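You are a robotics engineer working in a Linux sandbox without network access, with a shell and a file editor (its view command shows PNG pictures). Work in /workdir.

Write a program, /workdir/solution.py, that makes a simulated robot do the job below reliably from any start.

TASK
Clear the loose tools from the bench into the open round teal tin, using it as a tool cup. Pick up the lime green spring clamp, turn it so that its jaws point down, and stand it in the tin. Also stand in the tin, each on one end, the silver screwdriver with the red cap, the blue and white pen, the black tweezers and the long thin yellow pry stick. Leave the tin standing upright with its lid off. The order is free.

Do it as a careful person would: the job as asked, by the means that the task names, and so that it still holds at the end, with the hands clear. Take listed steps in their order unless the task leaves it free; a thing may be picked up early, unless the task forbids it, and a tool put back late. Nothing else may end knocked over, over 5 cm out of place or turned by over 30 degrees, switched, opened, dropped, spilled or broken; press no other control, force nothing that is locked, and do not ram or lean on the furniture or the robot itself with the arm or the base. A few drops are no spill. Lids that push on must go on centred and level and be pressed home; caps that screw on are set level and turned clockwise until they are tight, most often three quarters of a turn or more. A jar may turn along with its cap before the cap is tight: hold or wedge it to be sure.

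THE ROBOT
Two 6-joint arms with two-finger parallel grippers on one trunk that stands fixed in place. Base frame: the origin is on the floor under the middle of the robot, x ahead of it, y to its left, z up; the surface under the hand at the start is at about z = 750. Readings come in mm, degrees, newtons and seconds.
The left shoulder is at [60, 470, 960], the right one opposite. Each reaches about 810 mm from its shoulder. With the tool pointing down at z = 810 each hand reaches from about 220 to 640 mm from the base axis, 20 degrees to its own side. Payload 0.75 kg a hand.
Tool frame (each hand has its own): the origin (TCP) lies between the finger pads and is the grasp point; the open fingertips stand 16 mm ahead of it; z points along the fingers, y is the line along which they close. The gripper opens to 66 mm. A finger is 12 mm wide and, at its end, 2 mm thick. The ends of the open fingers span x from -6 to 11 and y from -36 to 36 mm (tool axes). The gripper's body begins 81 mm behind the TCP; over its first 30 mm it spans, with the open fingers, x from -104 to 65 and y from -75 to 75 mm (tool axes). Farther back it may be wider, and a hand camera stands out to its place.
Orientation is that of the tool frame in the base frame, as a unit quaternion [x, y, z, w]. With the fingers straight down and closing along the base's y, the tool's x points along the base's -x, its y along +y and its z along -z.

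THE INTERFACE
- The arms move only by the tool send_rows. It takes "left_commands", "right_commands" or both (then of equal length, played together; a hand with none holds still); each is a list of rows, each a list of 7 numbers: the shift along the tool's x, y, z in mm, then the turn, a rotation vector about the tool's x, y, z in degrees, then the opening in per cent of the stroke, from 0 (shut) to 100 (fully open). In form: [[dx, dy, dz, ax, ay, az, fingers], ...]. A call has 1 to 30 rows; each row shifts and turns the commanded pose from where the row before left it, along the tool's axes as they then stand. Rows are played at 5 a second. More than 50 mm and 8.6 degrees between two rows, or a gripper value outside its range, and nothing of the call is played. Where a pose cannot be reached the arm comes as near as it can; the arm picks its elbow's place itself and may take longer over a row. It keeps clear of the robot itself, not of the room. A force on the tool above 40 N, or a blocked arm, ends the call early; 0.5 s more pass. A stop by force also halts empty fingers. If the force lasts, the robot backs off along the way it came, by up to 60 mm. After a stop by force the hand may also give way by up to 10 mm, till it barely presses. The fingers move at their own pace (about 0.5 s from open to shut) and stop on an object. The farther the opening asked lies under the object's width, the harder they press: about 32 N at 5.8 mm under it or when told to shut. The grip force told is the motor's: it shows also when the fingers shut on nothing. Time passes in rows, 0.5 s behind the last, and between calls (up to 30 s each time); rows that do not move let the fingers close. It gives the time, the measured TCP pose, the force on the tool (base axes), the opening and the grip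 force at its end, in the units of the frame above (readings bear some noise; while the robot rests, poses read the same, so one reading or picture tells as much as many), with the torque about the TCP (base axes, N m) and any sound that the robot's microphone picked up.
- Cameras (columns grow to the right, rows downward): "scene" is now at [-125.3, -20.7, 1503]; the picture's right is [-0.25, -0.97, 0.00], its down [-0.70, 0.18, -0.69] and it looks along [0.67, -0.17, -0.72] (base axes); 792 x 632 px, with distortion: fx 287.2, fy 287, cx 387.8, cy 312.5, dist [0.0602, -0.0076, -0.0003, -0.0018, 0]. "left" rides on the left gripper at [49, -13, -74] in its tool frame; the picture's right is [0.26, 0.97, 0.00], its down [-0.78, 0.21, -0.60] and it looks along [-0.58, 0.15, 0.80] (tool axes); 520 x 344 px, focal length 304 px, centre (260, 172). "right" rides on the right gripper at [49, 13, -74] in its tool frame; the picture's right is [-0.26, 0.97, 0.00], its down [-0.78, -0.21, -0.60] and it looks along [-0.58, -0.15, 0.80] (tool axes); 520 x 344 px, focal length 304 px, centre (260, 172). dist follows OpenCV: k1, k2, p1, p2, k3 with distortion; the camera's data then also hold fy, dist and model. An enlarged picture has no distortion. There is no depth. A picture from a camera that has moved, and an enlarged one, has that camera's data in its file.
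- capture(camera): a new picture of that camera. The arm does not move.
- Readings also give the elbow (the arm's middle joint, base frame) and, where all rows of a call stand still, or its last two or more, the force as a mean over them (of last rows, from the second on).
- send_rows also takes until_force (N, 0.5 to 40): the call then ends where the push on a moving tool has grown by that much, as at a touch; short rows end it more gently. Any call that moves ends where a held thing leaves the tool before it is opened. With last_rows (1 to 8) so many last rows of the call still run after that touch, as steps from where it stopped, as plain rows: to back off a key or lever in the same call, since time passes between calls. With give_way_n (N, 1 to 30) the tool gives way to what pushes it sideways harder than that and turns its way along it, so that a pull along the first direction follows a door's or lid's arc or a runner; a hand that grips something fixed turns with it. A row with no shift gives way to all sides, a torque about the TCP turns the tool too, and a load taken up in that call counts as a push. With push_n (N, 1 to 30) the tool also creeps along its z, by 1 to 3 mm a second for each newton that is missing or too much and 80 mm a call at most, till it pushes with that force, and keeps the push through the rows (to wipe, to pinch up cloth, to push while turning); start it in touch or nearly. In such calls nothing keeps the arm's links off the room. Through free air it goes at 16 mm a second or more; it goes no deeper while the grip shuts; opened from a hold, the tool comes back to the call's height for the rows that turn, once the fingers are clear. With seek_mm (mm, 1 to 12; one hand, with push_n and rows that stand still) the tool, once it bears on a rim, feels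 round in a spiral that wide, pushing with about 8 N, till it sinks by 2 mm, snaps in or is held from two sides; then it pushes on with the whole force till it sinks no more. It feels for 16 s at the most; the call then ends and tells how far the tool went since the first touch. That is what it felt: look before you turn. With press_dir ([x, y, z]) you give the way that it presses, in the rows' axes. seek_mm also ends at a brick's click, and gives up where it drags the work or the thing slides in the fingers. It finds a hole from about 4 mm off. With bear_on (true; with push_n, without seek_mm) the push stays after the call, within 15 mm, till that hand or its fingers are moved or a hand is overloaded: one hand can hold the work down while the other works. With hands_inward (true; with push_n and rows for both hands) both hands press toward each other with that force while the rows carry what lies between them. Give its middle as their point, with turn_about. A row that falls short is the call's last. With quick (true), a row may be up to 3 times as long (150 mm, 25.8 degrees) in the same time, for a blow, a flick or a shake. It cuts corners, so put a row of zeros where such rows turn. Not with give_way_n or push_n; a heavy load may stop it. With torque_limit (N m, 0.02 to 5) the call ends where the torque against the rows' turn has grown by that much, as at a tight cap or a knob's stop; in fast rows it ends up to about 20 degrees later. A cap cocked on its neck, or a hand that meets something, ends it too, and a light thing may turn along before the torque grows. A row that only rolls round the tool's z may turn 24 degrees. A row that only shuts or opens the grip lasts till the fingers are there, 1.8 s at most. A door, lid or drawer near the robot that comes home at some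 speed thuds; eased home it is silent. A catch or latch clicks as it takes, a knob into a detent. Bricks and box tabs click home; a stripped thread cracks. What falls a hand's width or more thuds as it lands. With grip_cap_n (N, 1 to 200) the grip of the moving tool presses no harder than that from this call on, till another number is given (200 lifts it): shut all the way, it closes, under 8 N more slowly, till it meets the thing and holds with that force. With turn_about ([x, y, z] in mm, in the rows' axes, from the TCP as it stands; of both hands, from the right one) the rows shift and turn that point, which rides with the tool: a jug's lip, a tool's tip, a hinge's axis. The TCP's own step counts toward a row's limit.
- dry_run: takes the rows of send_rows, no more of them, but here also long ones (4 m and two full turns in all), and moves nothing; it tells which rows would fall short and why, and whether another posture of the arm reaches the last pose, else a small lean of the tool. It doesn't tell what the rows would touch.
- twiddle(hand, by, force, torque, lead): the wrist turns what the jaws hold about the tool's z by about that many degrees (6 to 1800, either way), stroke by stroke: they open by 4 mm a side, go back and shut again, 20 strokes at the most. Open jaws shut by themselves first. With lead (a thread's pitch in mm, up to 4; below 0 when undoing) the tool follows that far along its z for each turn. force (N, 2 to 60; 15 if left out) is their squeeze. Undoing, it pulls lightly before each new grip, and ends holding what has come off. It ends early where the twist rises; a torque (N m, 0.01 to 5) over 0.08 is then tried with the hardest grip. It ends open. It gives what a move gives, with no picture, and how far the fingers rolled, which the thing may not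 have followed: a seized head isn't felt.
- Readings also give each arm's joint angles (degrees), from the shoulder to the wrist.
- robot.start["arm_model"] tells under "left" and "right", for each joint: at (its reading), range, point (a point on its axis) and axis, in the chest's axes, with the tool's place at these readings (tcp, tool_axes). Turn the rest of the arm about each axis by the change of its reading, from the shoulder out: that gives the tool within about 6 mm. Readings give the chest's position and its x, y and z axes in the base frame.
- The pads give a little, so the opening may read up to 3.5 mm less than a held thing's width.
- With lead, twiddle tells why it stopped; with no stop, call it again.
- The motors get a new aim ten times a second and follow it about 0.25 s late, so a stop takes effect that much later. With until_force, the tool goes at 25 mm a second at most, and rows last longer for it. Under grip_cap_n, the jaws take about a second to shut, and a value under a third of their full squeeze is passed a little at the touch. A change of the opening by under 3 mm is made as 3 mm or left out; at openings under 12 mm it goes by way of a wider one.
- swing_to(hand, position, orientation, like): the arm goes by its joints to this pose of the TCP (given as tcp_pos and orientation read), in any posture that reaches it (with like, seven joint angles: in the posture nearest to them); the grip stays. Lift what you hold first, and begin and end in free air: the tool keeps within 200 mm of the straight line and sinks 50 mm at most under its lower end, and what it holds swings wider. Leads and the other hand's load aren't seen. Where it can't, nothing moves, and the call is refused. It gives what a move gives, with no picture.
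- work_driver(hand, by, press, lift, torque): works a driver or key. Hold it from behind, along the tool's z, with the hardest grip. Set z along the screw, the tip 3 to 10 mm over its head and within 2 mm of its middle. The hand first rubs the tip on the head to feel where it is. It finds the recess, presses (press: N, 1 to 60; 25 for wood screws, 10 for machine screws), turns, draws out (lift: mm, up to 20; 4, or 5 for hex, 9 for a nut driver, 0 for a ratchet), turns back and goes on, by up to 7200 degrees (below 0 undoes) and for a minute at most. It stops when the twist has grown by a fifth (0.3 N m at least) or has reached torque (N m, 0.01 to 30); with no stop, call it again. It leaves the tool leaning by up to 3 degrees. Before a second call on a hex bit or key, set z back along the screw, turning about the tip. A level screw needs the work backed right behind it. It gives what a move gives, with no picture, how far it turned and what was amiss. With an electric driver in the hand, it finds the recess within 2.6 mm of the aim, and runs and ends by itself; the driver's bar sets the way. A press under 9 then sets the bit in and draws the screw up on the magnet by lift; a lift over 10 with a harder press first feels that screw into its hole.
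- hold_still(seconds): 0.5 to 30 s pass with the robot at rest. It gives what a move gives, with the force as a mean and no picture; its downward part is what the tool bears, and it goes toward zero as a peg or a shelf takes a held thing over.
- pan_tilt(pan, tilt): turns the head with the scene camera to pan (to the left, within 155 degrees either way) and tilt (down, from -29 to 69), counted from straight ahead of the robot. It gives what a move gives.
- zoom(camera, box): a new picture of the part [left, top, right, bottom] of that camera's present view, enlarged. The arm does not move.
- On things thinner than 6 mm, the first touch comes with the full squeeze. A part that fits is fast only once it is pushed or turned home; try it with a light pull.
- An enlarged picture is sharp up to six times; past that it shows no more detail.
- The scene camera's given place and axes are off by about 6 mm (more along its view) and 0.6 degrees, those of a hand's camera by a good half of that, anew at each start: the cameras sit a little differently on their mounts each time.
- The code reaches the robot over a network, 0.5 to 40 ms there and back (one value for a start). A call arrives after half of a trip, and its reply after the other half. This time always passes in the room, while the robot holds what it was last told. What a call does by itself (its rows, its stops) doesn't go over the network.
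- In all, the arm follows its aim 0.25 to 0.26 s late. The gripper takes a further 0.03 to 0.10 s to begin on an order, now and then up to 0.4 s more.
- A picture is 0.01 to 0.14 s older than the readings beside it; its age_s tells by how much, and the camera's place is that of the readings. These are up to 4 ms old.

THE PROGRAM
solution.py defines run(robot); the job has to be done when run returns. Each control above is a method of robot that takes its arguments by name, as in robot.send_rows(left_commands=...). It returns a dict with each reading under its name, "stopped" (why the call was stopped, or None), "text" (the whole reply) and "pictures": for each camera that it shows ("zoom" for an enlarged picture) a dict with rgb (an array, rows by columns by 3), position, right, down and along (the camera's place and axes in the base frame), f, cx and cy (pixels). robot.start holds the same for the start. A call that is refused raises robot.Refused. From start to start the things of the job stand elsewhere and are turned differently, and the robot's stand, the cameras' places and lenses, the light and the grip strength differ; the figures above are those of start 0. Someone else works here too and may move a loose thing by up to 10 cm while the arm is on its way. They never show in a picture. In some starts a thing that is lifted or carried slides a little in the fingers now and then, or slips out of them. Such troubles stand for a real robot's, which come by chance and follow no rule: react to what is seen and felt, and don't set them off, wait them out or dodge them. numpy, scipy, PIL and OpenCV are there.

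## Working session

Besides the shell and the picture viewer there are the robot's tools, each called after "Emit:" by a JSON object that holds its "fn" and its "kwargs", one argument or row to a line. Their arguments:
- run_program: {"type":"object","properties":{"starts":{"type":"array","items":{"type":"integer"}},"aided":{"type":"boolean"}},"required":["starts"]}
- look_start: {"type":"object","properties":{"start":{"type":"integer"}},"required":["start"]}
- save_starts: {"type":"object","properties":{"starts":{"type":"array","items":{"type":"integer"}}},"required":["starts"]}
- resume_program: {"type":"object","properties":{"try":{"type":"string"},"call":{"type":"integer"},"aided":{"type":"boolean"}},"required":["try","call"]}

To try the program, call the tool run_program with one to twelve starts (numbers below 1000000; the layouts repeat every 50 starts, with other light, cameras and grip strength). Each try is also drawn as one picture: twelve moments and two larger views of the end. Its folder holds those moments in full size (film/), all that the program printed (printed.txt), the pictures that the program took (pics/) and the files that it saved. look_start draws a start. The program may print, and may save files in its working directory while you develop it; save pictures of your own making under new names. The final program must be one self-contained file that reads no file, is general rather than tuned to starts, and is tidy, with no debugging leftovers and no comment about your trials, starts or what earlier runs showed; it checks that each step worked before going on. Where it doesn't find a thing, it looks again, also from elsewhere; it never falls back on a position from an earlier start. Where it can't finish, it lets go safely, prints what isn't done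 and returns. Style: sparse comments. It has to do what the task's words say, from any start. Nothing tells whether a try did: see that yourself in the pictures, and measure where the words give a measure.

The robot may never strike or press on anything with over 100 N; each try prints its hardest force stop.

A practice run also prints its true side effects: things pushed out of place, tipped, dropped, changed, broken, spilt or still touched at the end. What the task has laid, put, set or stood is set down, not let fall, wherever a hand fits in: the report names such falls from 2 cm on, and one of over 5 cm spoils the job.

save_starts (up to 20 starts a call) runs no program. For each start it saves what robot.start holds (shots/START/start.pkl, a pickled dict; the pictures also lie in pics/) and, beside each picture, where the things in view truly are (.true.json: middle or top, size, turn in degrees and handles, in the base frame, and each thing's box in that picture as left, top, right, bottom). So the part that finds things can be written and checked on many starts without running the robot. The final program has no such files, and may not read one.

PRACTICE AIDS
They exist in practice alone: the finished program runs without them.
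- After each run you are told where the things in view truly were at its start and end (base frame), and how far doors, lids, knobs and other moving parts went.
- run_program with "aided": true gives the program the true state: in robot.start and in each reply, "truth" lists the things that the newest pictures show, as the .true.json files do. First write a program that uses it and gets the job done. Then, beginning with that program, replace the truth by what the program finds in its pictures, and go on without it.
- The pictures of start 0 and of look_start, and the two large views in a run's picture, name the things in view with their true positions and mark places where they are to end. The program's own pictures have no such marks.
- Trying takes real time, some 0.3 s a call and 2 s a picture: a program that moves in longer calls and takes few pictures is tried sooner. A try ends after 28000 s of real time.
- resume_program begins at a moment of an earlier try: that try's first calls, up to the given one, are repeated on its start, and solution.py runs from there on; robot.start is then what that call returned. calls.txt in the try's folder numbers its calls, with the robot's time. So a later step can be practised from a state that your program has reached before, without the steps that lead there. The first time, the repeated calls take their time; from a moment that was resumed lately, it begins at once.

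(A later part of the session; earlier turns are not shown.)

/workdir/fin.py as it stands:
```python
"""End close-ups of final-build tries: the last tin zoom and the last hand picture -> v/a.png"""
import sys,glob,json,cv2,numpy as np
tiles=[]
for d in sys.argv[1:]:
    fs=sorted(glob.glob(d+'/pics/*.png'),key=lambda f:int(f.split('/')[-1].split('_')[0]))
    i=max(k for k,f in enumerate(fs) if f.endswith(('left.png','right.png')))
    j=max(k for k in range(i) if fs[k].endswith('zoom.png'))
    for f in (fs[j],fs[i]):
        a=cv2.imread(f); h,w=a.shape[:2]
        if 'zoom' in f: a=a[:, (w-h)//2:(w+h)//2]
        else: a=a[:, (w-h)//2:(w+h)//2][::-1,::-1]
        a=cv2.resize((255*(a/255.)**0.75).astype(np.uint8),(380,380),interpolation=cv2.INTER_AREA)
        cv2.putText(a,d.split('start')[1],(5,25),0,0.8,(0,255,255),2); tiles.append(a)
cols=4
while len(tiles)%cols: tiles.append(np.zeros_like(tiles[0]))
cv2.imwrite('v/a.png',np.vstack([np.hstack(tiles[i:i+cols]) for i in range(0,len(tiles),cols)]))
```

View /workdir/v/a.png

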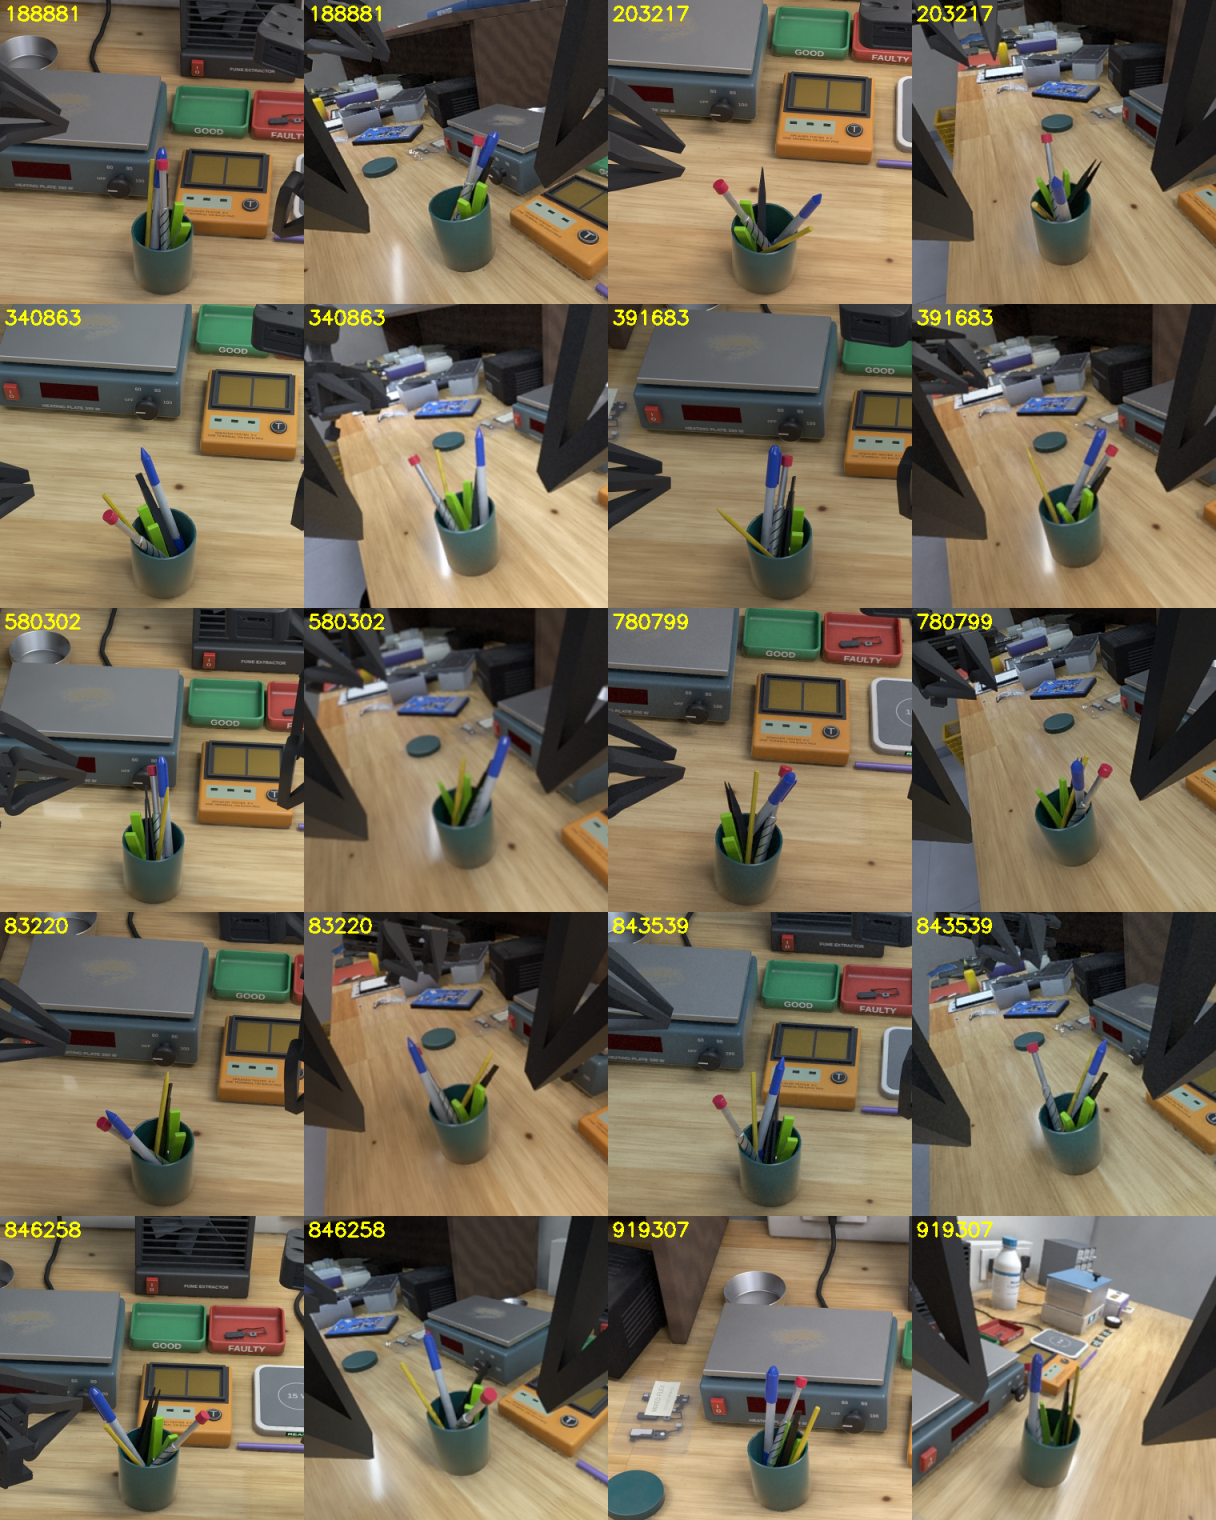

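Emit:
{"fn": "run_program", "kwargs": {
  "starts": [158688,354727,880735,818460,115986,161826,787303,336606,371046,586198],
  "aided": false
}}

```text
start 158688: the program ran to its end; ended at 423 s after 358 calls; force stops 0; side effects: none; picture: runs/052_start158688/film.png
truly, at the start (base frame, mm): lime spring clamp middle [552.0, -114.0, 755.0], turned 180.0 degrees; teal tin top [496.0, 29.0, 754.0], turned 16.0 degrees; red capped screwdriver middle [435.0, 188.0, 755.0], turned -98.0 degrees; blue pen middle [445.0, -194.0, 755.0], turned 53.0 degrees; black tweezers middle [562.0, 216.0, 754.0], turned 29.0 degrees; yellow pry stick middle [478.0, 283.0, 752.0], turned 103.0 degrees; red capped screwdriver swivel middle [426.0, 123.0, 755.0], turned to -0.0 degrees (shut 0.0, open 360.0); teal tin middle [496.0, 29.0, 781.0], turned 16.0 degrees; black tweezers leg middle [564.0, 212.0, 754.0], turned to -0.0 degrees (shut 0.0, open 4.0); heat dial middle [653.0, 164.0, 779.0], turned to 0.0 degrees (shut 0.0, open 180.0); teal tin lid middle [550.0, 380.0, 755.0], turned -90.0 degrees; heating plate switch middle [663.0, 310.0, 782.0], turned to -9.0 degrees (shut -9.0, open 9.0); test button middle [645.0, 25.0, 773.0], slid to -0.0 (shut 0.0, open 2.0); speaker tester middle [675.0, 55.0, 763.0], turned -90.0 degrees; clamp arm middle [552.0, -98.0, 755.0], turned to -0.0 degrees (shut 0.0, open 28.0); shielded earpiece speaker middle [647.0, 380.0, 754.0], turned -88.0 degrees
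truly, at the end (base frame, mm): lime spring clamp middle [492.0, 42.0, 792.0], turned 83.0 degrees; teal tin top [498.0, 30.0, 754.0], turned 14.0 degrees; red capped screwdriver middle [506.0, 16.0, 804.0], turned -12.0 degrees; blue pen middle [480.0, 18.0, 814.0], turned -104.0 degrees; black tweezers middle [507.0, 25.0, 798.0], turned 179.0 degrees; yellow pry stick middle [522.0, 34.0, 814.0], turned -1.0 degrees; squeezed glue tube middle [498.0, 644.0, 757.0], turned -90.0 degrees; teal tin lid middle [550.0, 380.0, 755.0], turned -90.0 degrees; blue test board middle [623.0, 544.0, 757.0], turned -44.0 degrees; pink pick middle [592.0, 670.0, 761.0], turned -28.0 degrees; curing button middle [670.0, -440.0, 813.0], slid to -0.0 (shut 0.0, open 2.0); right white box middle [592.0, 682.0, 778.0], turned -93.0 degrees; shielded earpiece speaker middle [647.0, 380.0, 754.0], turned -88.0 degrees; removed phone display middle [624.0, 719.0, 807.0], turned -128.0 degrees; glue pot lid middle [638.0, -303.0, 766.0], turned -90.0 degrees
truly, parts that move: red capped screwdriver swivel turns from 0 (shut) to 360 (open) degrees: -0 at the start, -0 to 1.2 on the way, 1.2 at the end; black tweezers leg turns from 0 (shut) to 4 (open) degrees: -0 at the start, -0 to 3.9 on the way, -0 at the end; heat dial turns from 0 (shut) to 180 (open) degrees: 0 at the start, 0 to 0 on the way, 0 at the end; heating plate switch turns from -9 (shut) to 9 (open) degrees: -9 at the start, -9 to -9 on the way, -9 at the end; test button slides from 0 (shut) to 2 (open) mm: -0 at the start, -0 to -0 on the way, -0 at the end; clamp arm turns from 0 (shut) to 28 (open) degrees: -0 at the start, -0 to 28 on the way, -0 at the end; curing button slides from 0 (shut) to 2 (open) mm: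 -0 at the start, -0 to -0 on the way, -0 at the end; cleaner lid turns from 0 (shut) to 105 (open) degrees: -0 at the start, -0 to -0 on the way, -0 at the end

start 354727: the program ran to its end; ended at 528 s after 459 calls; force stops 0; side effects: none; picture: runs/052_start354727/film.png
truly, at the start (base frame, mm): lime spring clamp middle [368.0, -5.0, 755.0], turned 53.0 degrees; teal tin top [478.0, -115.0, 754.0], turned -119.0 degrees; red capped screwdriver middle [321.0, 112.0, 755.0], turned 89.0 degrees; blue pen middle [404.0, -291.0, 755.0], turned 76.0 degrees; black tweezers middle [468.0, 99.0, 754.0], turned -137.0 degrees; yellow pry stick middle [363.0, 234.0, 752.0], turned -136.0 degrees; red capped screwdriver swivel middle [322.0, 177.0, 755.0], turned to -0.0 degrees (shut 0.0, open 360.0); black tweezers leg middle [465.0, 103.0, 754.0], turned to -0.0 degrees (shut 0.0, open 4.0); teal tin lid middle [500.0, 280.0, 755.0], turned -90.0 degrees; teal tin middle [478.0, -115.0, 781.0], turned -119.0 degrees; clamp arm middle [381.0, -14.0, 755.0], turned to -0.0 degrees (shut 0.0, open 28.0); heating plate switch middle [613.0, 210.0, 782.0], turned to -9.0 degrees (shut -9.0, open 9.0); heat dial middle [603.0, 64.0, 779.0], turned to 0.0 degrees (shut 0.0, open 180.0); shielded earpiece speaker middle [597.0, 280.0, 754.0], turned -88.0 degrees; clear mixed flex bag middle [623.0, 282.0, 754.0]; slim earpiece speaker middle [625.0, 281.0, 753.0], turned -91.0 degrees
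truly, at the end (base frame, mm): teal tin top [473.0, -115.0, 754.0], turned -119.0 degrees; red capped screwdriver middle [488.0, -104.0, 805.0], turned -14.0 degrees; blue pen middle [468.0, -136.0, 812.0], turned 118.0 degrees; black tweezers middle [478.0, -112.0, 804.0], turned -26.0 degrees; yellow pry stick middle [488.0, -130.0, 807.0], turned 177.0 degrees; small glue cap middle [375.0, 579.0, 751.0], turned -90.0 degrees; squeezed glue tube middle [448.0, 544.0, 757.0], turned -90.0 degrees; pink pick middle [542.0, 570.0, 761.0], turned -28.0 degrees; right white box middle [542.0, 581.0, 778.0], turned -93.0 degrees; white film scrap middle [471.0, 690.0, 763.0], turned -60.0 degrees; removed phone display middle [574.0, 619.0, 807.0], turned -128.0 degrees; purple pick case middle [562.0, 558.0, 758.0], turned -93.0 degrees; large foam tray middle [471.0, 698.0, 761.0], turned -95.0 degrees; blue test board middle [573.0, 444.0, 757.0], turned -45.0 degrees; white tablet frame middle [461.0, 703.0, 753.0], turned -96.0 degrees; white film scrap middle [496.0, 689.0, 763.0], turned -62.0 degrees
truly, parts that move: red capped screwdriver swivel turns from 0 (shut) to 360 (open) degrees: -0 at the start, -0 to 39.5 on the way, 5.8 at the end; black tweezers leg turns from 0 (shut) to 4 (open) degrees: -0 at the start, -0 to 3.9 on the way, -0 at the end; clamp arm turns from 0 (shut) to 28 (open) degrees: -0 at the start, -0 to 28 on the way, -0 at the end; heating plate switch turns from -9 (shut) to 9 (open) degrees: -9 at the start, -9 to -9 on the way, -9 at the end; heat dial turns from 0 (shut) to 180 (open) degrees: 0 at the start, 0 to 0 on the way, 0 at the end; curing button slides from 0 (shut) to 2 (open) mm: -0 at the start, -0 to -0 on the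 way, -0 at the end; test button slides from 0 (shut) to 2 (open) mm: -0 at the start, -0 to -0 on the way, -0 at the end; cleaner lid turns from 0 (shut) to 105 (open) degrees: -0 at the start, -0 to -0 on the way, -0 at the end

start 880735: the program ran to its end; ended at 471 s after 415 calls; force stops 0; side effects: none; picture: runs/052_start880735/film.png
truly, at the start (base frame, mm): lime spring clamp middle [495.0, -100.0, 755.0], turned 112.0 degrees; teal tin top [490.0, 54.0, 754.0], turned -35.0 degrees; red capped screwdriver middle [449.0, 159.0, 755.0], turned -178.0 degrees; blue pen middle [371.0, -239.0, 755.0], turned 102.0 degrees; black tweezers middle [580.0, 232.0, 754.0], turned -167.0 degrees; yellow pry stick middle [420.0, 212.0, 752.0], turned -31.0 degrees; red capped screwdriver swivel middle [384.0, 157.0, 755.0], turned to -0.0 degrees (shut 0.0, open 360.0); clamp arm middle [510.0, -94.0, 755.0], turned to -0.0 degrees (shut 0.0, open 28.0); teal tin lid middle [550.0, 330.0, 755.0], turned -90.0 degrees; black tweezers leg middle [579.0, 236.0, 754.0], turned to -0.0 degrees (shut 0.0, open 4.0); teal tin middle [490.0, 54.0, 781.0], turned -35.0 degrees; heating plate switch middle [663.0, 260.0, 782.0], turned to -9.0 degrees (shut -9.0, open 9.0); glue brush middle [620.0, -112.0, 754.0], turned -90.0 degrees; heat dial middle [653.0, 114.0, 779.0], turned to 0.0 degrees (shut 0.0, open 180.0); shielded earpiece speaker middle [647.0, 330.0, 754.0], turned -88.0 degrees; logic board middle [635.0, -210.0, 751.0], turned -86.0 degrees
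truly, at the end (base frame, mm): lime spring clamp middle [501.0, 45.0, 792.0], turned -58.0 degrees; teal tin top [490.0, 54.0, 754.0], turned -35.0 degrees; red capped screwdriver middle [499.0, 65.0, 802.0], turned 18.0 degrees; blue pen middle [484.0, 60.0, 821.0], turned 119.0 degrees; black tweezers middle [501.0, 55.0, 798.0], turned 9.0 degrees; yellow pry stick middle [502.0, 73.0, 812.0], turned -7.0 degrees; squeezed glue tube middle [498.0, 594.0, 757.0], turned -90.0 degrees; teal tin lid middle [550.0, 330.0, 755.0], turned -90.0 degrees; pink pick middle [592.0, 620.0, 761.0], turned -28.0 degrees; right white box middle [592.0, 631.0, 778.0], turned -93.0 degrees; blue test board middle [623.0, 494.0, 757.0], turned -45.0 degrees; white film scrap middle [522.0, 740.0, 763.0], turned -60.0 degrees; large foam tray middle [521.0, 748.0, 761.0], turned -95.0 degrees; curing button middle [670.0, -490.0, 813.0], slid to -0.0 (shut 0.0, open 2.0); removed phone display middle [624.0, 669.0, 807.0], turned -128.0 degrees; white tablet frame middle [511.0, 753.0, 753.0], turned -96.0 degrees
truly, parts that move: red capped screwdriver swivel turns from 0 (shut) to 360 (open) degrees: -0 at the start, -0.2 to 51.3 on the way, 51.3 at the end; clamp arm turns from 0 (shut) to 28 (open) degrees: -0 at the start, -0 to 28 on the way, -0 at the end; black tweezers leg turns from 0 (shut) to 4 (open) degrees: -0 at the start, -0 to 3.9 on the way, -0 at the end; heating plate switch turns from -9 (shut) to 9 (open) degrees: -9 at the start, -9 to -9 on the way, -9 at the end; heat dial turns from 0 (shut) to 180 (open) degrees: 0 at the start, 0 to 0 on the way, 0 at the end; test button slides from 0 (shut) to 2 (open) mm: -0 at the start, -0 to -0 on the way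, -0 at the end; curing button slides from 0 (shut) to 2 (open) mm: -0 at the start, -0 to -0 on the way, -0 at the end; cleaner start button slides from 0 (shut) to 2 (open) mm: -0 at the start, -0 to -0 on the way, -0 at the end

start 818460: the program ran to its end; ended at 604 s after 525 calls; force stops 0; side effects: none; picture: runs/052_start818460/film.png
truly, at the start (base frame, mm): lime spring clamp middle [501.0, -20.0, 755.0], turned 178.0 degrees; teal tin top [460.0, 63.0, 754.0], turned 91.0 degrees; red capped screwdriver middle [447.0, 140.0, 755.0], turned -23.0 degrees; blue pen middle [465.0, -143.0, 755.0], turned 3.0 degrees; black tweezers middle [458.0, 325.0, 754.0], turned 46.0 degrees; yellow pry stick middle [371.0, 130.0, 752.0], turned -81.0 degrees; teal tin middle [460.0, 63.0, 781.0], turned 91.0 degrees; clamp arm middle [501.0, -4.0, 755.0], turned to -0.0 degrees (shut 0.0, open 28.0); black tweezers leg middle [461.0, 321.0, 754.0], turned to -0.0 degrees (shut 0.0, open 4.0); red capped screwdriver swivel middle [506.0, 114.0, 755.0], turned to -0.0 degrees (shut 0.0, open 360.0); teal tin lid middle [550.0, 330.0, 755.0], turned -90.0 degrees; glue brush middle [620.0, -112.0, 754.0], turned -90.0 degrees; test button middle [645.0, -25.0, 773.0], slid to -0.0 (shut 0.0, open 2.0); heat dial middle [653.0, 114.0, 779.0], turned to 0.0 degrees (shut 0.0, open 180.0); heating plate switch middle [663.0, 260.0, 782.0], turned to -9.0 degrees (shut -9.0, open 9.0); speaker tester middle [675.0, 5.0, 763.0], turned -90.0 degrees
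truly, at the end (base frame, mm): lime spring clamp middle [462.0, 74.0, 787.0], turned 138.0 degrees; teal tin top [461.0, 65.0, 754.0], turned 90.0 degrees; red capped screwdriver middle [476.0, 66.0, 803.0], turned 43.0 degrees; blue pen middle [457.0, 44.0, 811.0], turned 117.0 degrees; black tweezers middle [460.0, 54.0, 798.0], turned 115.0 degrees; yellow pry stick middle [449.0, 45.0, 810.0], turned 116.0 degrees; squeezed glue tube middle [498.0, 594.0, 757.0], turned -90.0 degrees; teal tin lid middle [550.0, 330.0, 755.0], turned -90.0 degrees; pink pick middle [592.0, 620.0, 761.0], turned -28.0 degrees; right white box middle [592.0, 631.0, 778.0], turned -93.0 degrees; blue test board middle [623.0, 494.0, 757.0], turned -45.0 degrees; white film scrap middle [522.0, 740.0, 763.0], turned -60.0 degrees; curing button middle [670.0, -490.0, 813.0], slid to -0.0 (shut 0.0, open 2.0); large foam tray middle [521.0, 748.0, 761.0], turned -95.0 degrees; removed phone display middle [624.0, 669.0, 807.0], turned -128.0 degrees; white tablet frame middle [511.0, 753.0, 753.0], turned -96.0 degrees
truly, parts that move: clamp arm turns from 0 (shut) to 28 (open) degrees: -0 at the start, -0 to 28 on the way, -0 at the end; black tweezers leg turns from 0 (shut) to 4 (open) degrees: -0 at the start, -0 to 3.9 on the way, 0.3 at the end; red capped screwdriver swivel turns from 0 (shut) to 360 (open) degrees: -0 at the start, -1.9 to 20.4 on the way, 20.4 at the end; test button slides from 0 (shut) to 2 (open) mm: -0 at the start, -0 to -0 on the way, -0 at the end; heat dial turns from 0 (shut) to 180 (open) degrees: 0 at the start, 0 to 0 on the way, 0 at the end; heating plate switch turns from -9 (shut) to 9 (open) degrees: -9 at the start, -9 to -9 on the way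, -9 at the end; curing button slides from 0 (shut) to 2 (open) mm: -0 at the start, -0 to -0 on the way, -0 at the end

start 115986: the program ran to its end; ended at 614 s after 512 calls; force stops 0; side effects: none; picture: runs/052_start115986/film.png
truly, at the start (base frame, mm): lime spring clamp middle [540.0, 24.0, 755.0], turned 3.0 degrees; teal tin top [532.0, 125.0, 754.0], turned 99.0 degrees; red capped screwdriver middle [423.0, 64.0, 755.0], turned -85.0 degrees; blue pen middle [509.0, -79.0, 755.0], turned -95.0 degrees; black tweezers middle [648.0, 225.0, 754.0], turned -124.0 degrees; yellow pry stick middle [425.0, 341.0, 752.0], turned -91.0 degrees; red capped screwdriver swivel middle [428.0, -1.0, 755.0], turned to -0.0 degrees (shut 0.0, open 360.0); clamp arm middle [541.0, 8.0, 755.0], turned to -0.0 degrees (shut 0.0, open 28.0); teal tin middle [532.0, 125.0, 781.0], turned 99.0 degrees; teal tin lid middle [600.0, 380.0, 755.0], turned -90.0 degrees; glue brush middle [670.0, -62.0, 754.0], turned -90.0 degrees; black tweezers leg middle [644.0, 227.0, 754.0], turned to -0.0 degrees (shut 0.0, open 4.0); test button middle [695.0, 25.0, 773.0], slid to -0.0 (shut 0.0, open 2.0); heating plate switch middle [713.0, 310.0, 782.0], turned to -9.0 degrees (shut -9.0, open 9.0); logic board middle [685.0, -160.0, 751.0], turned -86.0 degrees; heat dial middle [703.0, 164.0, 779.0], turned to 0.0 degrees (shut 0.0, open 180.0)
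truly, at the end (base frame, mm): lime spring clamp middle [543.0, 114.0, 792.0], turned -94.0 degrees; teal tin top [532.0, 124.0, 754.0], turned 100.0 degrees; red capped screwdriver middle [539.0, 120.0, 804.0], turned -15.0 degrees; blue pen middle [517.0, 139.0, 812.0], turned -87.0 degrees; black tweezers middle [545.0, 126.0, 799.0], turned 161.0 degrees; yellow pry stick middle [553.0, 136.0, 811.0], turned 2.0 degrees; squeezed glue tube middle [548.0, 644.0, 757.0], turned -90.0 degrees; teal tin lid middle [600.0, 380.0, 755.0], turned -90.0 degrees
truly, parts that move: red capped screwdriver swivel turns from 0 (shut) to 360 (open) degrees: -0 at the start, -10.4 to 8 on the way, 8 at the end; clamp arm turns from 0 (shut) to 28 (open) degrees: -0 at the start, -0 to 28 on the way, -0 at the end; black tweezers leg turns from 0 (shut) to 4 (open) degrees: -0 at the start, -0 to 3.9 on the way, -0 at the end; test button slides from 0 (shut) to 2 (open) mm: -0 at the start, -0 to -0 on the way, -0 at the end; heating plate switch turns from -9 (shut) to 9 (open) degrees: -9 at the start, -9 to -9 on the way, -9 at the end; heat dial turns from 0 (shut) to 180 (open) degrees: 0 at the start, 0 to 0 on the way, 0 at the end

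start 161826: the program ran to its end; ended at 516 s after 443 calls; force stops 0; side effects: none; picture: runs/052_start161826/film.png
truly, at the start (base frame, mm): lime spring clamp middle [515.0, -105.0, 755.0], turned -106.0 degrees; teal tin top [424.0, 48.0, 754.0], turned 52.0 degrees; red capped screwdriver middle [346.0, -62.0, 755.0], turned 88.0 degrees; blue pen middle [459.0, -286.0, 755.0], turned 80.0 degrees; black tweezers middle [402.0, 138.0, 754.0], turned -170.0 degrees; yellow pry stick middle [378.0, 252.0, 752.0], turned -164.0 degrees; black tweezers leg middle [402.0, 142.0, 754.0], turned to -0.0 degrees (shut 0.0, open 4.0); teal tin middle [424.0, 48.0, 781.0], turned 52.0 degrees; red capped screwdriver swivel middle [349.0, 3.0, 755.0], turned to -0.0 degrees (shut 0.0, open 360.0); clamp arm middle [500.0, -100.0, 755.0], turned to -0.0 degrees (shut 0.0, open 28.0); teal tin lid middle [500.0, 280.0, 755.0], turned -90.0 degrees; glue brush middle [570.0, -162.0, 754.0], turned -90.0 degrees; test button middle [595.0, -75.0, 773.0], slid to -0.0 (shut 0.0, open 2.0); heat dial middle [603.0, 64.0, 779.0], turned to 0.0 degrees (shut 0.0, open 180.0); heating plate switch middle [613.0, 210.0, 782.0], turned to -9.0 degrees (shut -9.0, open 9.0); logic board middle [585.0, -260.0, 751.0], turned -86.0 degrees
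truly, at the end (base frame, mm): lime spring clamp middle [416.0, 60.0, 792.0], turned 84.0 degrees; teal tin top [425.0, 48.0, 754.0], turned 54.0 degrees; red capped screwdriver middle [439.0, 44.0, 803.0], turned 23.0 degrees; blue pen middle [445.0, 38.0, 816.0], turned -150.0 degrees; black tweezers middle [433.0, 53.0, 798.0], turned -160.0 degrees; yellow pry stick middle [415.0, 32.0, 805.0], turned 97.0 degrees; small glue cap middle [375.0, 579.0, 751.0], turned -90.0 degrees; squeezed glue tube middle [448.0, 544.0, 757.0], turned -90.0 degrees; right white box middle [542.0, 581.0, 778.0], turned -93.0 degrees; pink pick middle [542.0, 570.0, 761.0], turned -28.0 degrees; white film scrap middle [471.0, 690.0, 763.0], turned -60.0 degrees; removed phone display middle [574.0, 619.0, 807.0], turned -128.0 degrees; large foam tray middle [471.0, 698.0, 761.0], turned -95.0 degrees; purple pick case middle [562.0, 558.0, 758.0], turned -93.0 degrees; white tablet frame middle [461.0, 703.0, 753.0], turned -96.0 degrees; white film scrap middle [496.0, 689.0, 763.0], turned -62.0 degrees
truly, parts that move: black tweezers leg turns from 0 (shut) to 4 (open) degrees: -0 at the start, -0 to 3.9 on the way, -0 at the end; red capped screwdriver swivel turns from 0 (shut) to 360 (open) degrees: -0 at the start, -19.6 to 5.8 on the way, -6.5 at the end; clamp arm turns from 0 (shut) to 28 (open) degrees: -0 at the start, -0 to 28 on the way, -0 at the end; test button slides from 0 (shut) to 2 (open) mm: -0 at the start, -0 to -0 on the way, -0 at the end; heat dial turns from 0 (shut) to 180 (open) degrees: 0 at the start, 0 to 0 on the way, 0 at the end; heating plate switch turns from -9 (shut) to 9 (open) degrees: -9 at the start, -9 to -9 on the way, -9 at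 the end; curing button slides from 0 (shut) to 2 (open) mm: -0 at the start, -0 to -0 on the way, -0 at the end; cleaner start button slides from 0 (shut) to 2 (open) mm: -0 at the start, -0 to -0 on the way, -0 at the end

start 787303: the program ran to its end; ended at 549 s after 447 calls; force stops 0; side effects: none; picture: runs/052_start787303/film.png
truly, at the start (base frame, mm): lime spring clamp middle [497.0, -146.0, 755.0], turned -34.0 degrees; teal tin top [587.0, 116.0, 754.0], turned 78.0 degrees; red capped screwdriver middle [400.0, 186.0, 755.0], turned 144.0 degrees; blue pen middle [505.0, -41.0, 755.0], turned -165.0 degrees; black tweezers middle [550.0, 230.0, 754.0], turned 142.0 degrees; yellow pry stick middle [427.0, 342.0, 752.0], turned 146.0 degrees; teal tin lid middle [550.0, 330.0, 755.0], turned -90.0 degrees; clamp arm middle [488.0, -159.0, 755.0], turned to -0.0 degrees (shut 0.0, open 28.0); black tweezers leg middle [553.0, 234.0, 754.0], turned to -0.0 degrees (shut 0.0, open 4.0); blue test board middle [623.0, 494.0, 757.0], turned -44.0 degrees; shielded earpiece speaker middle [647.0, 330.0, 754.0], turned -88.0 degrees; squeezed glue tube middle [498.0, 594.0, 757.0], turned -90.0 degrees; heating plate switch middle [663.0, 260.0, 782.0], turned to -9.0 degrees (shut -9.0, open 9.0); slim earpiece speaker middle [675.0, 331.0, 753.0], turned -91.0 degrees; clear mixed flex bag middle [673.0, 332.0, 754.0]; small glue cap middle [425.0, 629.0, 751.0], turned -90.0 degrees
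truly, at the end (base frame, mm): lime spring clamp middle [598.0, 102.0, 792.0], turned -60.0 degrees; teal tin top [590.0, 114.0, 754.0], turned 74.0 degrees; red capped screwdriver middle [590.0, 105.0, 803.0], turned -75.0 degrees; blue pen middle [597.0, 136.0, 816.0], turned 23.0 degrees; black tweezers middle [606.0, 111.0, 802.0], turned -11.0 degrees; yellow pry stick middle [611.0, 116.0, 807.0], turned 166.0 degrees; squeezed glue tube middle [498.0, 594.0, 757.0], turned -90.0 degrees; teal tin lid middle [550.0, 330.0, 755.0], turned -90.0 degrees; pink pick middle [592.0, 620.0, 761.0], turned -28.0 degrees; right white box middle [592.0, 632.0, 778.0], turned -93.0 degrees; blue test board middle [623.0, 494.0, 757.0], turned -44.0 degrees; white film scrap middle [521.0, 740.0, 763.0], turned -60.0 degrees; curing button middle [670.0, -490.0, 813.0], slid to -0.0 (shut 0.0, open 2.0); large foam tray middle [521.0, 749.0, 761.0], turned -95.0 degrees; removed phone display middle [624.0, 669.0, 807.0], turned -128.0 degrees; white tablet frame middle [511.0, 753.0, 753.0], turned -96.0 degrees
truly, parts that move: clamp arm turns from 0 (shut) to 28 (open) degrees: -0 at the start, -0 to 28 on the way, -0 at the end; black tweezers leg turns from 0 (shut) to 4 (open) degrees: -0 at the start, -0 to 3.9 on the way, -0 at the end; heating plate switch turns from -9 (shut) to 9 (open) degrees: -9 at the start, -9 to -9 on the way, -9 at the end; test button slides from 0 (shut) to 2 (open) mm: -0 at the start, -0 to -0 on the way, -0 at the end; curing button slides from 0 (shut) to 2 (open) mm: -0 at the start, -0 to -0 on the way, -0 at the end; red capped screwdriver swivel turns from 0 (shut) to 360 (open) degrees: -0.1 at the start, -4.2 to 72 on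 the way, 71.3 at the end; cleaner start button slides from 0 (shut) to 2 (open) mm: -0 at the start, -0 to -0 on the way, -0 at the end; heat dial turns from 0 (shut) to 180 (open) degrees: 0 at the start, 0 to 0 on the way, 0 at the end

start 336606: the program ran to its end; ended at 490 s after 404 calls; force stops 0; side effects: none; picture: runs/052_start336606/film.png
truly, at the start (base frame, mm): lime spring clamp middle [465.0, -92.0, 755.0], turned 150.0 degrees; teal tin top [415.0, 33.0, 754.0], turned 105.0 degrees; red capped screwdriver middle [332.0, 69.0, 755.0], turned 107.0 degrees; blue pen middle [454.0, -213.0, 755.0], turned -81.0 degrees; black tweezers middle [519.0, 162.0, 754.0], turned -34.0 degrees; yellow pry stick middle [390.0, 270.0, 752.0], turned -144.0 degrees; teal tin middle [415.0, 33.0, 781.0], turned 105.0 degrees; black tweezers leg middle [517.0, 158.0, 754.0], turned to -0.0 degrees (shut 0.0, open 4.0); teal tin lid middle [500.0, 330.0, 755.0], turned -90.0 degrees; heat dial middle [603.0, 114.0, 779.0], turned to 0.0 degrees (shut 0.0, open 180.0); clamp arm middle [472.0, -77.0, 755.0], turned to -0.0 degrees (shut 0.0, open 28.0); heating plate switch middle [613.0, 260.0, 782.0], turned to -9.0 degrees (shut -9.0, open 9.0); shielded earpiece speaker middle [597.0, 330.0, 754.0], turned -88.0 degrees; clear mixed flex bag middle [623.0, 332.0, 754.0]; slim earpiece speaker middle [625.0, 331.0, 753.0], turned -91.0 degrees; heating plate middle [685.0, 180.0, 784.0], turned -90.0 degrees
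truly, at the end (base frame, mm): lime spring clamp middle [409.0, 42.0, 792.0], turned 81.0 degrees; teal tin top [417.0, 32.0, 754.0], turned 105.0 degrees; red capped screwdriver middle [417.0, 14.0, 804.0], turned -39.0 degrees; blue pen middle [438.0, 26.0, 821.0], turned 34.0 degrees; black tweezers middle [428.0, 31.0, 802.0], turned -164.0 degrees; yellow pry stick middle [406.0, 16.0, 805.0], turned -87.0 degrees; squeezed glue tube middle [448.0, 594.0, 757.0], turned -90.0 degrees; teal tin lid middle [500.0, 330.0, 755.0], turned -90.0 degrees; pink pick middle [542.0, 620.0, 761.0], turned -28.0 degrees; right white box middle [542.0, 632.0, 778.0], turned -93.0 degrees; blue test board middle [573.0, 494.0, 757.0], turned -44.0 degrees; curing button middle [620.0, -490.0, 813.0], slid to -0.0 (shut 0.0, open 2.0); removed phone display middle [574.0, 669.0, 807.0], turned -128.0 degrees; white film scrap middle [471.0, 740.0, 763.0], turned -60.0 degrees; large foam tray middle [471.0, 749.0, 761.0], turned -95.0 degrees; glue pot lid middle [588.0, -353.0, 766.0], turned -90.0 degrees
truly, parts that move: black tweezers leg turns from 0 (shut) to 4 (open) degrees: -0 at the start, -0 to 3.9 on the way, 0 at the end; heat dial turns from 0 (shut) to 180 (open) degrees: 0 at the start, 0 to 0 on the way, 0 at the end; clamp arm turns from 0 (shut) to 28 (open) degrees: -0 at the start, -0 to 28 on the way, -0 at the end; heating plate switch turns from -9 (shut) to 9 (open) degrees: -9 at the start, -9 to -9 on the way, -9 at the end; curing button slides from 0 (shut) to 2 (open) mm: -0 at the start, -0 to -0 on the way, -0 at the end; test button slides from 0 (shut) to 2 (open) mm: -0 at the start, -0 to -0 on the way, -0 at the end; red capped screwdriver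 swivel turns from 0 (shut) to 360 (open) degrees: -0 at the start, -14.5 to 6.7 on the way, -14.5 at the end; cleaner start button slides from 0 (shut) to 2 (open) mm: -0 at the start, -0 to -0 on the way, -0 at the end

start 371046: the program ran to its end; ended at 584 s after 472 calls; force stops 0; side effects: none; picture: runs/052_start371046/film.png
truly, at the start (base frame, mm): lime spring clamp middle [552.0, 21.0, 755.0], turned 88.0 degrees; teal tin top [636.0, 205.0, 754.0], turned 46.0 degrees; red capped screwdriver middle [489.0, 103.0, 755.0], turned 117.0 degrees; blue pen middle [507.0, -114.0, 755.0], turned 163.0 degrees; black tweezers middle [495.0, 373.0, 754.0], turned 7.0 degrees; yellow pry stick middle [447.0, 248.0, 752.0], turned -15.0 degrees; black tweezers leg middle [495.0, 369.0, 754.0], turned to -0.0 degrees (shut 0.0, open 4.0); teal tin lid middle [600.0, 380.0, 755.0], turned -90.0 degrees; clamp arm middle [568.0, 21.0, 755.0], turned to -0.0 degrees (shut 0.0, open 28.0); red capped screwdriver swivel middle [460.0, 161.0, 755.0], turned to -0.0 degrees (shut 0.0, open 360.0); teal tin middle [636.0, 205.0, 781.0], turned 46.0 degrees; heating plate switch middle [713.0, 310.0, 782.0], turned to -9.0 degrees (shut -9.0, open 9.0); shielded earpiece speaker middle [697.0, 380.0, 754.0], turned -88.0 degrees; clear mixed flex bag middle [723.0, 382.0, 754.0]; glue brush middle [670.0, -62.0, 754.0], turned -90.0 degrees; slim earpiece speaker middle [725.0, 381.0, 753.0], turned -91.0 degrees
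truly, at the end (base frame, mm): lime spring clamp middle [653.0, 202.0, 793.0], turned -78.0 degrees; teal tin top [637.0, 207.0, 754.0], turned 47.0 degrees; red capped screwdriver middle [628.0, 217.0, 802.0], turned 101.0 degrees; blue pen middle [628.0, 190.0, 821.0], turned -54.0 degrees; black tweezers middle [649.0, 211.0, 798.0], turned -7.0 degrees; yellow pry stick middle [655.0, 216.0, 806.0], turned 168.0 degrees; squeezed glue tube middle [548.0, 644.0, 757.0], turned -90.0 degrees; teal tin lid middle [600.0, 380.0, 755.0], turned -90.0 degrees; red capped screwdriver swivel middle [620.0, 256.0, 853.0], turned to -17.2 degrees (shut 0.0, open 360.0)
truly, parts that move: black tweezers leg turns from 0 (shut) to 4 (open) degrees: -0 at the start, -0 to 3.9 on the way, -0 at the end; clamp arm turns from 0 (shut) to 28 (open) degrees: -0 at the start, -0 to 28 on the way, -0 at the end; red capped screwdriver swivel turns from 0 (shut) to 360 (open) degrees: -0 at the start, -19.1 to 1.6 on the way, -17.2 at the end; heating plate switch turns from -9 (shut) to 9 (open) degrees: -9 at the start, -9 to -9 on the way, -9 at the end; test button slides from 0 (shut) to 2 (open) mm: -0 at the start, -0 to -0 on the way, -0 at the end; heat dial turns from 0 (shut) to 180 (open) degrees: 0 at the start, 0 to 0 on the way, 0 at the end; curing button slides from 0 (shut) to 2 (open) mm: -0 at the start, -0 to -0 on the way, -0 at the end; cleaner start button slides from 0 (shut) to 2 (open) mm: -0 at the start, -0 to -0 on the way, -0 at the end

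start 586198: the program ran to its end; ended at 539 s after 465 calls; force stops 0; side effects: none; picture: runs/052_start586198/film.png
truly, at the start (base frame, mm): lime spring clamp middle [504.0, -180.0, 755.0], turned 13.0 degrees; teal tin top [539.0, 63.0, 754.0], turned -151.0 degrees; red capped screwdriver middle [454.0, -33.0, 755.0], turned 66.0 degrees; blue pen middle [519.0, -283.0, 755.0], turned 147.0 degrees; black tweezers middle [589.0, 154.0, 754.0], turned -35.0 degrees; yellow pry stick middle [496.0, 316.0, 752.0], turned -108.0 degrees; clamp arm middle [508.0, -195.0, 755.0], turned to -0.0 degrees (shut 0.0, open 28.0); teal tin middle [539.0, 63.0, 781.0], turned -151.0 degrees; teal tin lid middle [600.0, 280.0, 755.0], turned -90.0 degrees; black tweezers leg middle [587.0, 150.0, 754.0], turned to -0.0 degrees (shut 0.0, open 4.0); red capped screwdriver swivel middle [480.0, 26.0, 755.0], turned to -0.0 degrees (shut 0.0, open 360.0); glue brush middle [670.0, -162.0, 754.0], turned -90.0 degrees; heating plate switch middle [713.0, 210.0, 782.0], turned to -9.0 degrees (shut -9.0, open 9.0); shielded earpiece speaker middle [697.0, 280.0, 754.0], turned -88.0 degrees; test button middle [695.0, -75.0, 773.0], slid to -0.0 (shut 0.0, open 2.0); logic board middle [685.0, -260.0, 751.0], turned -86.0 degrees
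truly, at the end (base frame, mm): lime spring clamp middle [550.0, 55.0, 792.0], turned -71.0 degrees; teal tin top [539.0, 63.0, 754.0], turned -151.0 degrees; red capped screwdriver middle [555.0, 71.0, 806.0], turned -29.0 degrees; blue pen middle [523.0, 62.0, 822.0], turned -122.0 degrees; black tweezers middle [550.0, 63.0, 802.0], turned 160.0 degrees; yellow pry stick middle [551.0, 80.0, 807.0], turned 4.0 degrees; small glue cap middle [475.0, 579.0, 751.0], turned -90.0 degrees; squeezed glue tube middle [548.0, 544.0, 757.0], turned -90.0 degrees; large foam tray middle [571.0, 698.0, 761.0], turned -95.0 degrees; white tablet frame middle [561.0, 703.0, 753.0], turned -96.0 degrees; pink pick middle [642.0, 570.0, 761.0], turned -28.0 degrees; right white box middle [642.0, 581.0, 778.0], turned -93.0 degrees; teal tin lid middle [600.0, 280.0, 755.0], turned -90.0 degrees; purple pick case middle [662.0, 558.0, 758.0], turned -93.0 degrees; removed phone display middle [674.0, 619.0, 807.0], turned -128.0 degrees; blue test board middle [673.0, 444.0, 757.0], turned -45.0 degrees
truly, parts that move: clamp arm turns from 0 (shut) to 28 (open) degrees: -0 at the start, -0 to 28 on the way, -0 at the end; black tweezers leg turns from 0 (shut) to 4 (open) degrees: -0 at the start, -0 to 3.9 on the way, -0 at the end; red capped screwdriver swivel turns from 0 (shut) to 360 (open) degrees: -0 at the start, -3.2 to 18.6 on the way, 17.7 at the end; heating plate switch turns from -9 (shut) to 9 (open) degrees: -9 at the start, -9 to -9 on the way, -9 at the end; test button slides from 0 (shut) to 2 (open) mm: -0 at the start, -0 to -0 on the way, -0 at the end; heat dial turns from 0 (shut) to 180 (open) degrees: 0 at the start, 0 to 0 on the way, 0 at the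 end; cleaner start button slides from 0 (shut) to 2 (open) mm: -0 at the start, -0 to -0 on the way, -0 at the end
```

```bash
cd /workdir && python fin.py runs/052_* && python -c "
import cv2; a=cv2.imread('v/a.png'); cv2.imwrite('v/a.png',cv2.resize(a,None,fx=0.8,fy=0.8,interpolation=cv2.INTER_AREA))"
```

```text
(no output)
```

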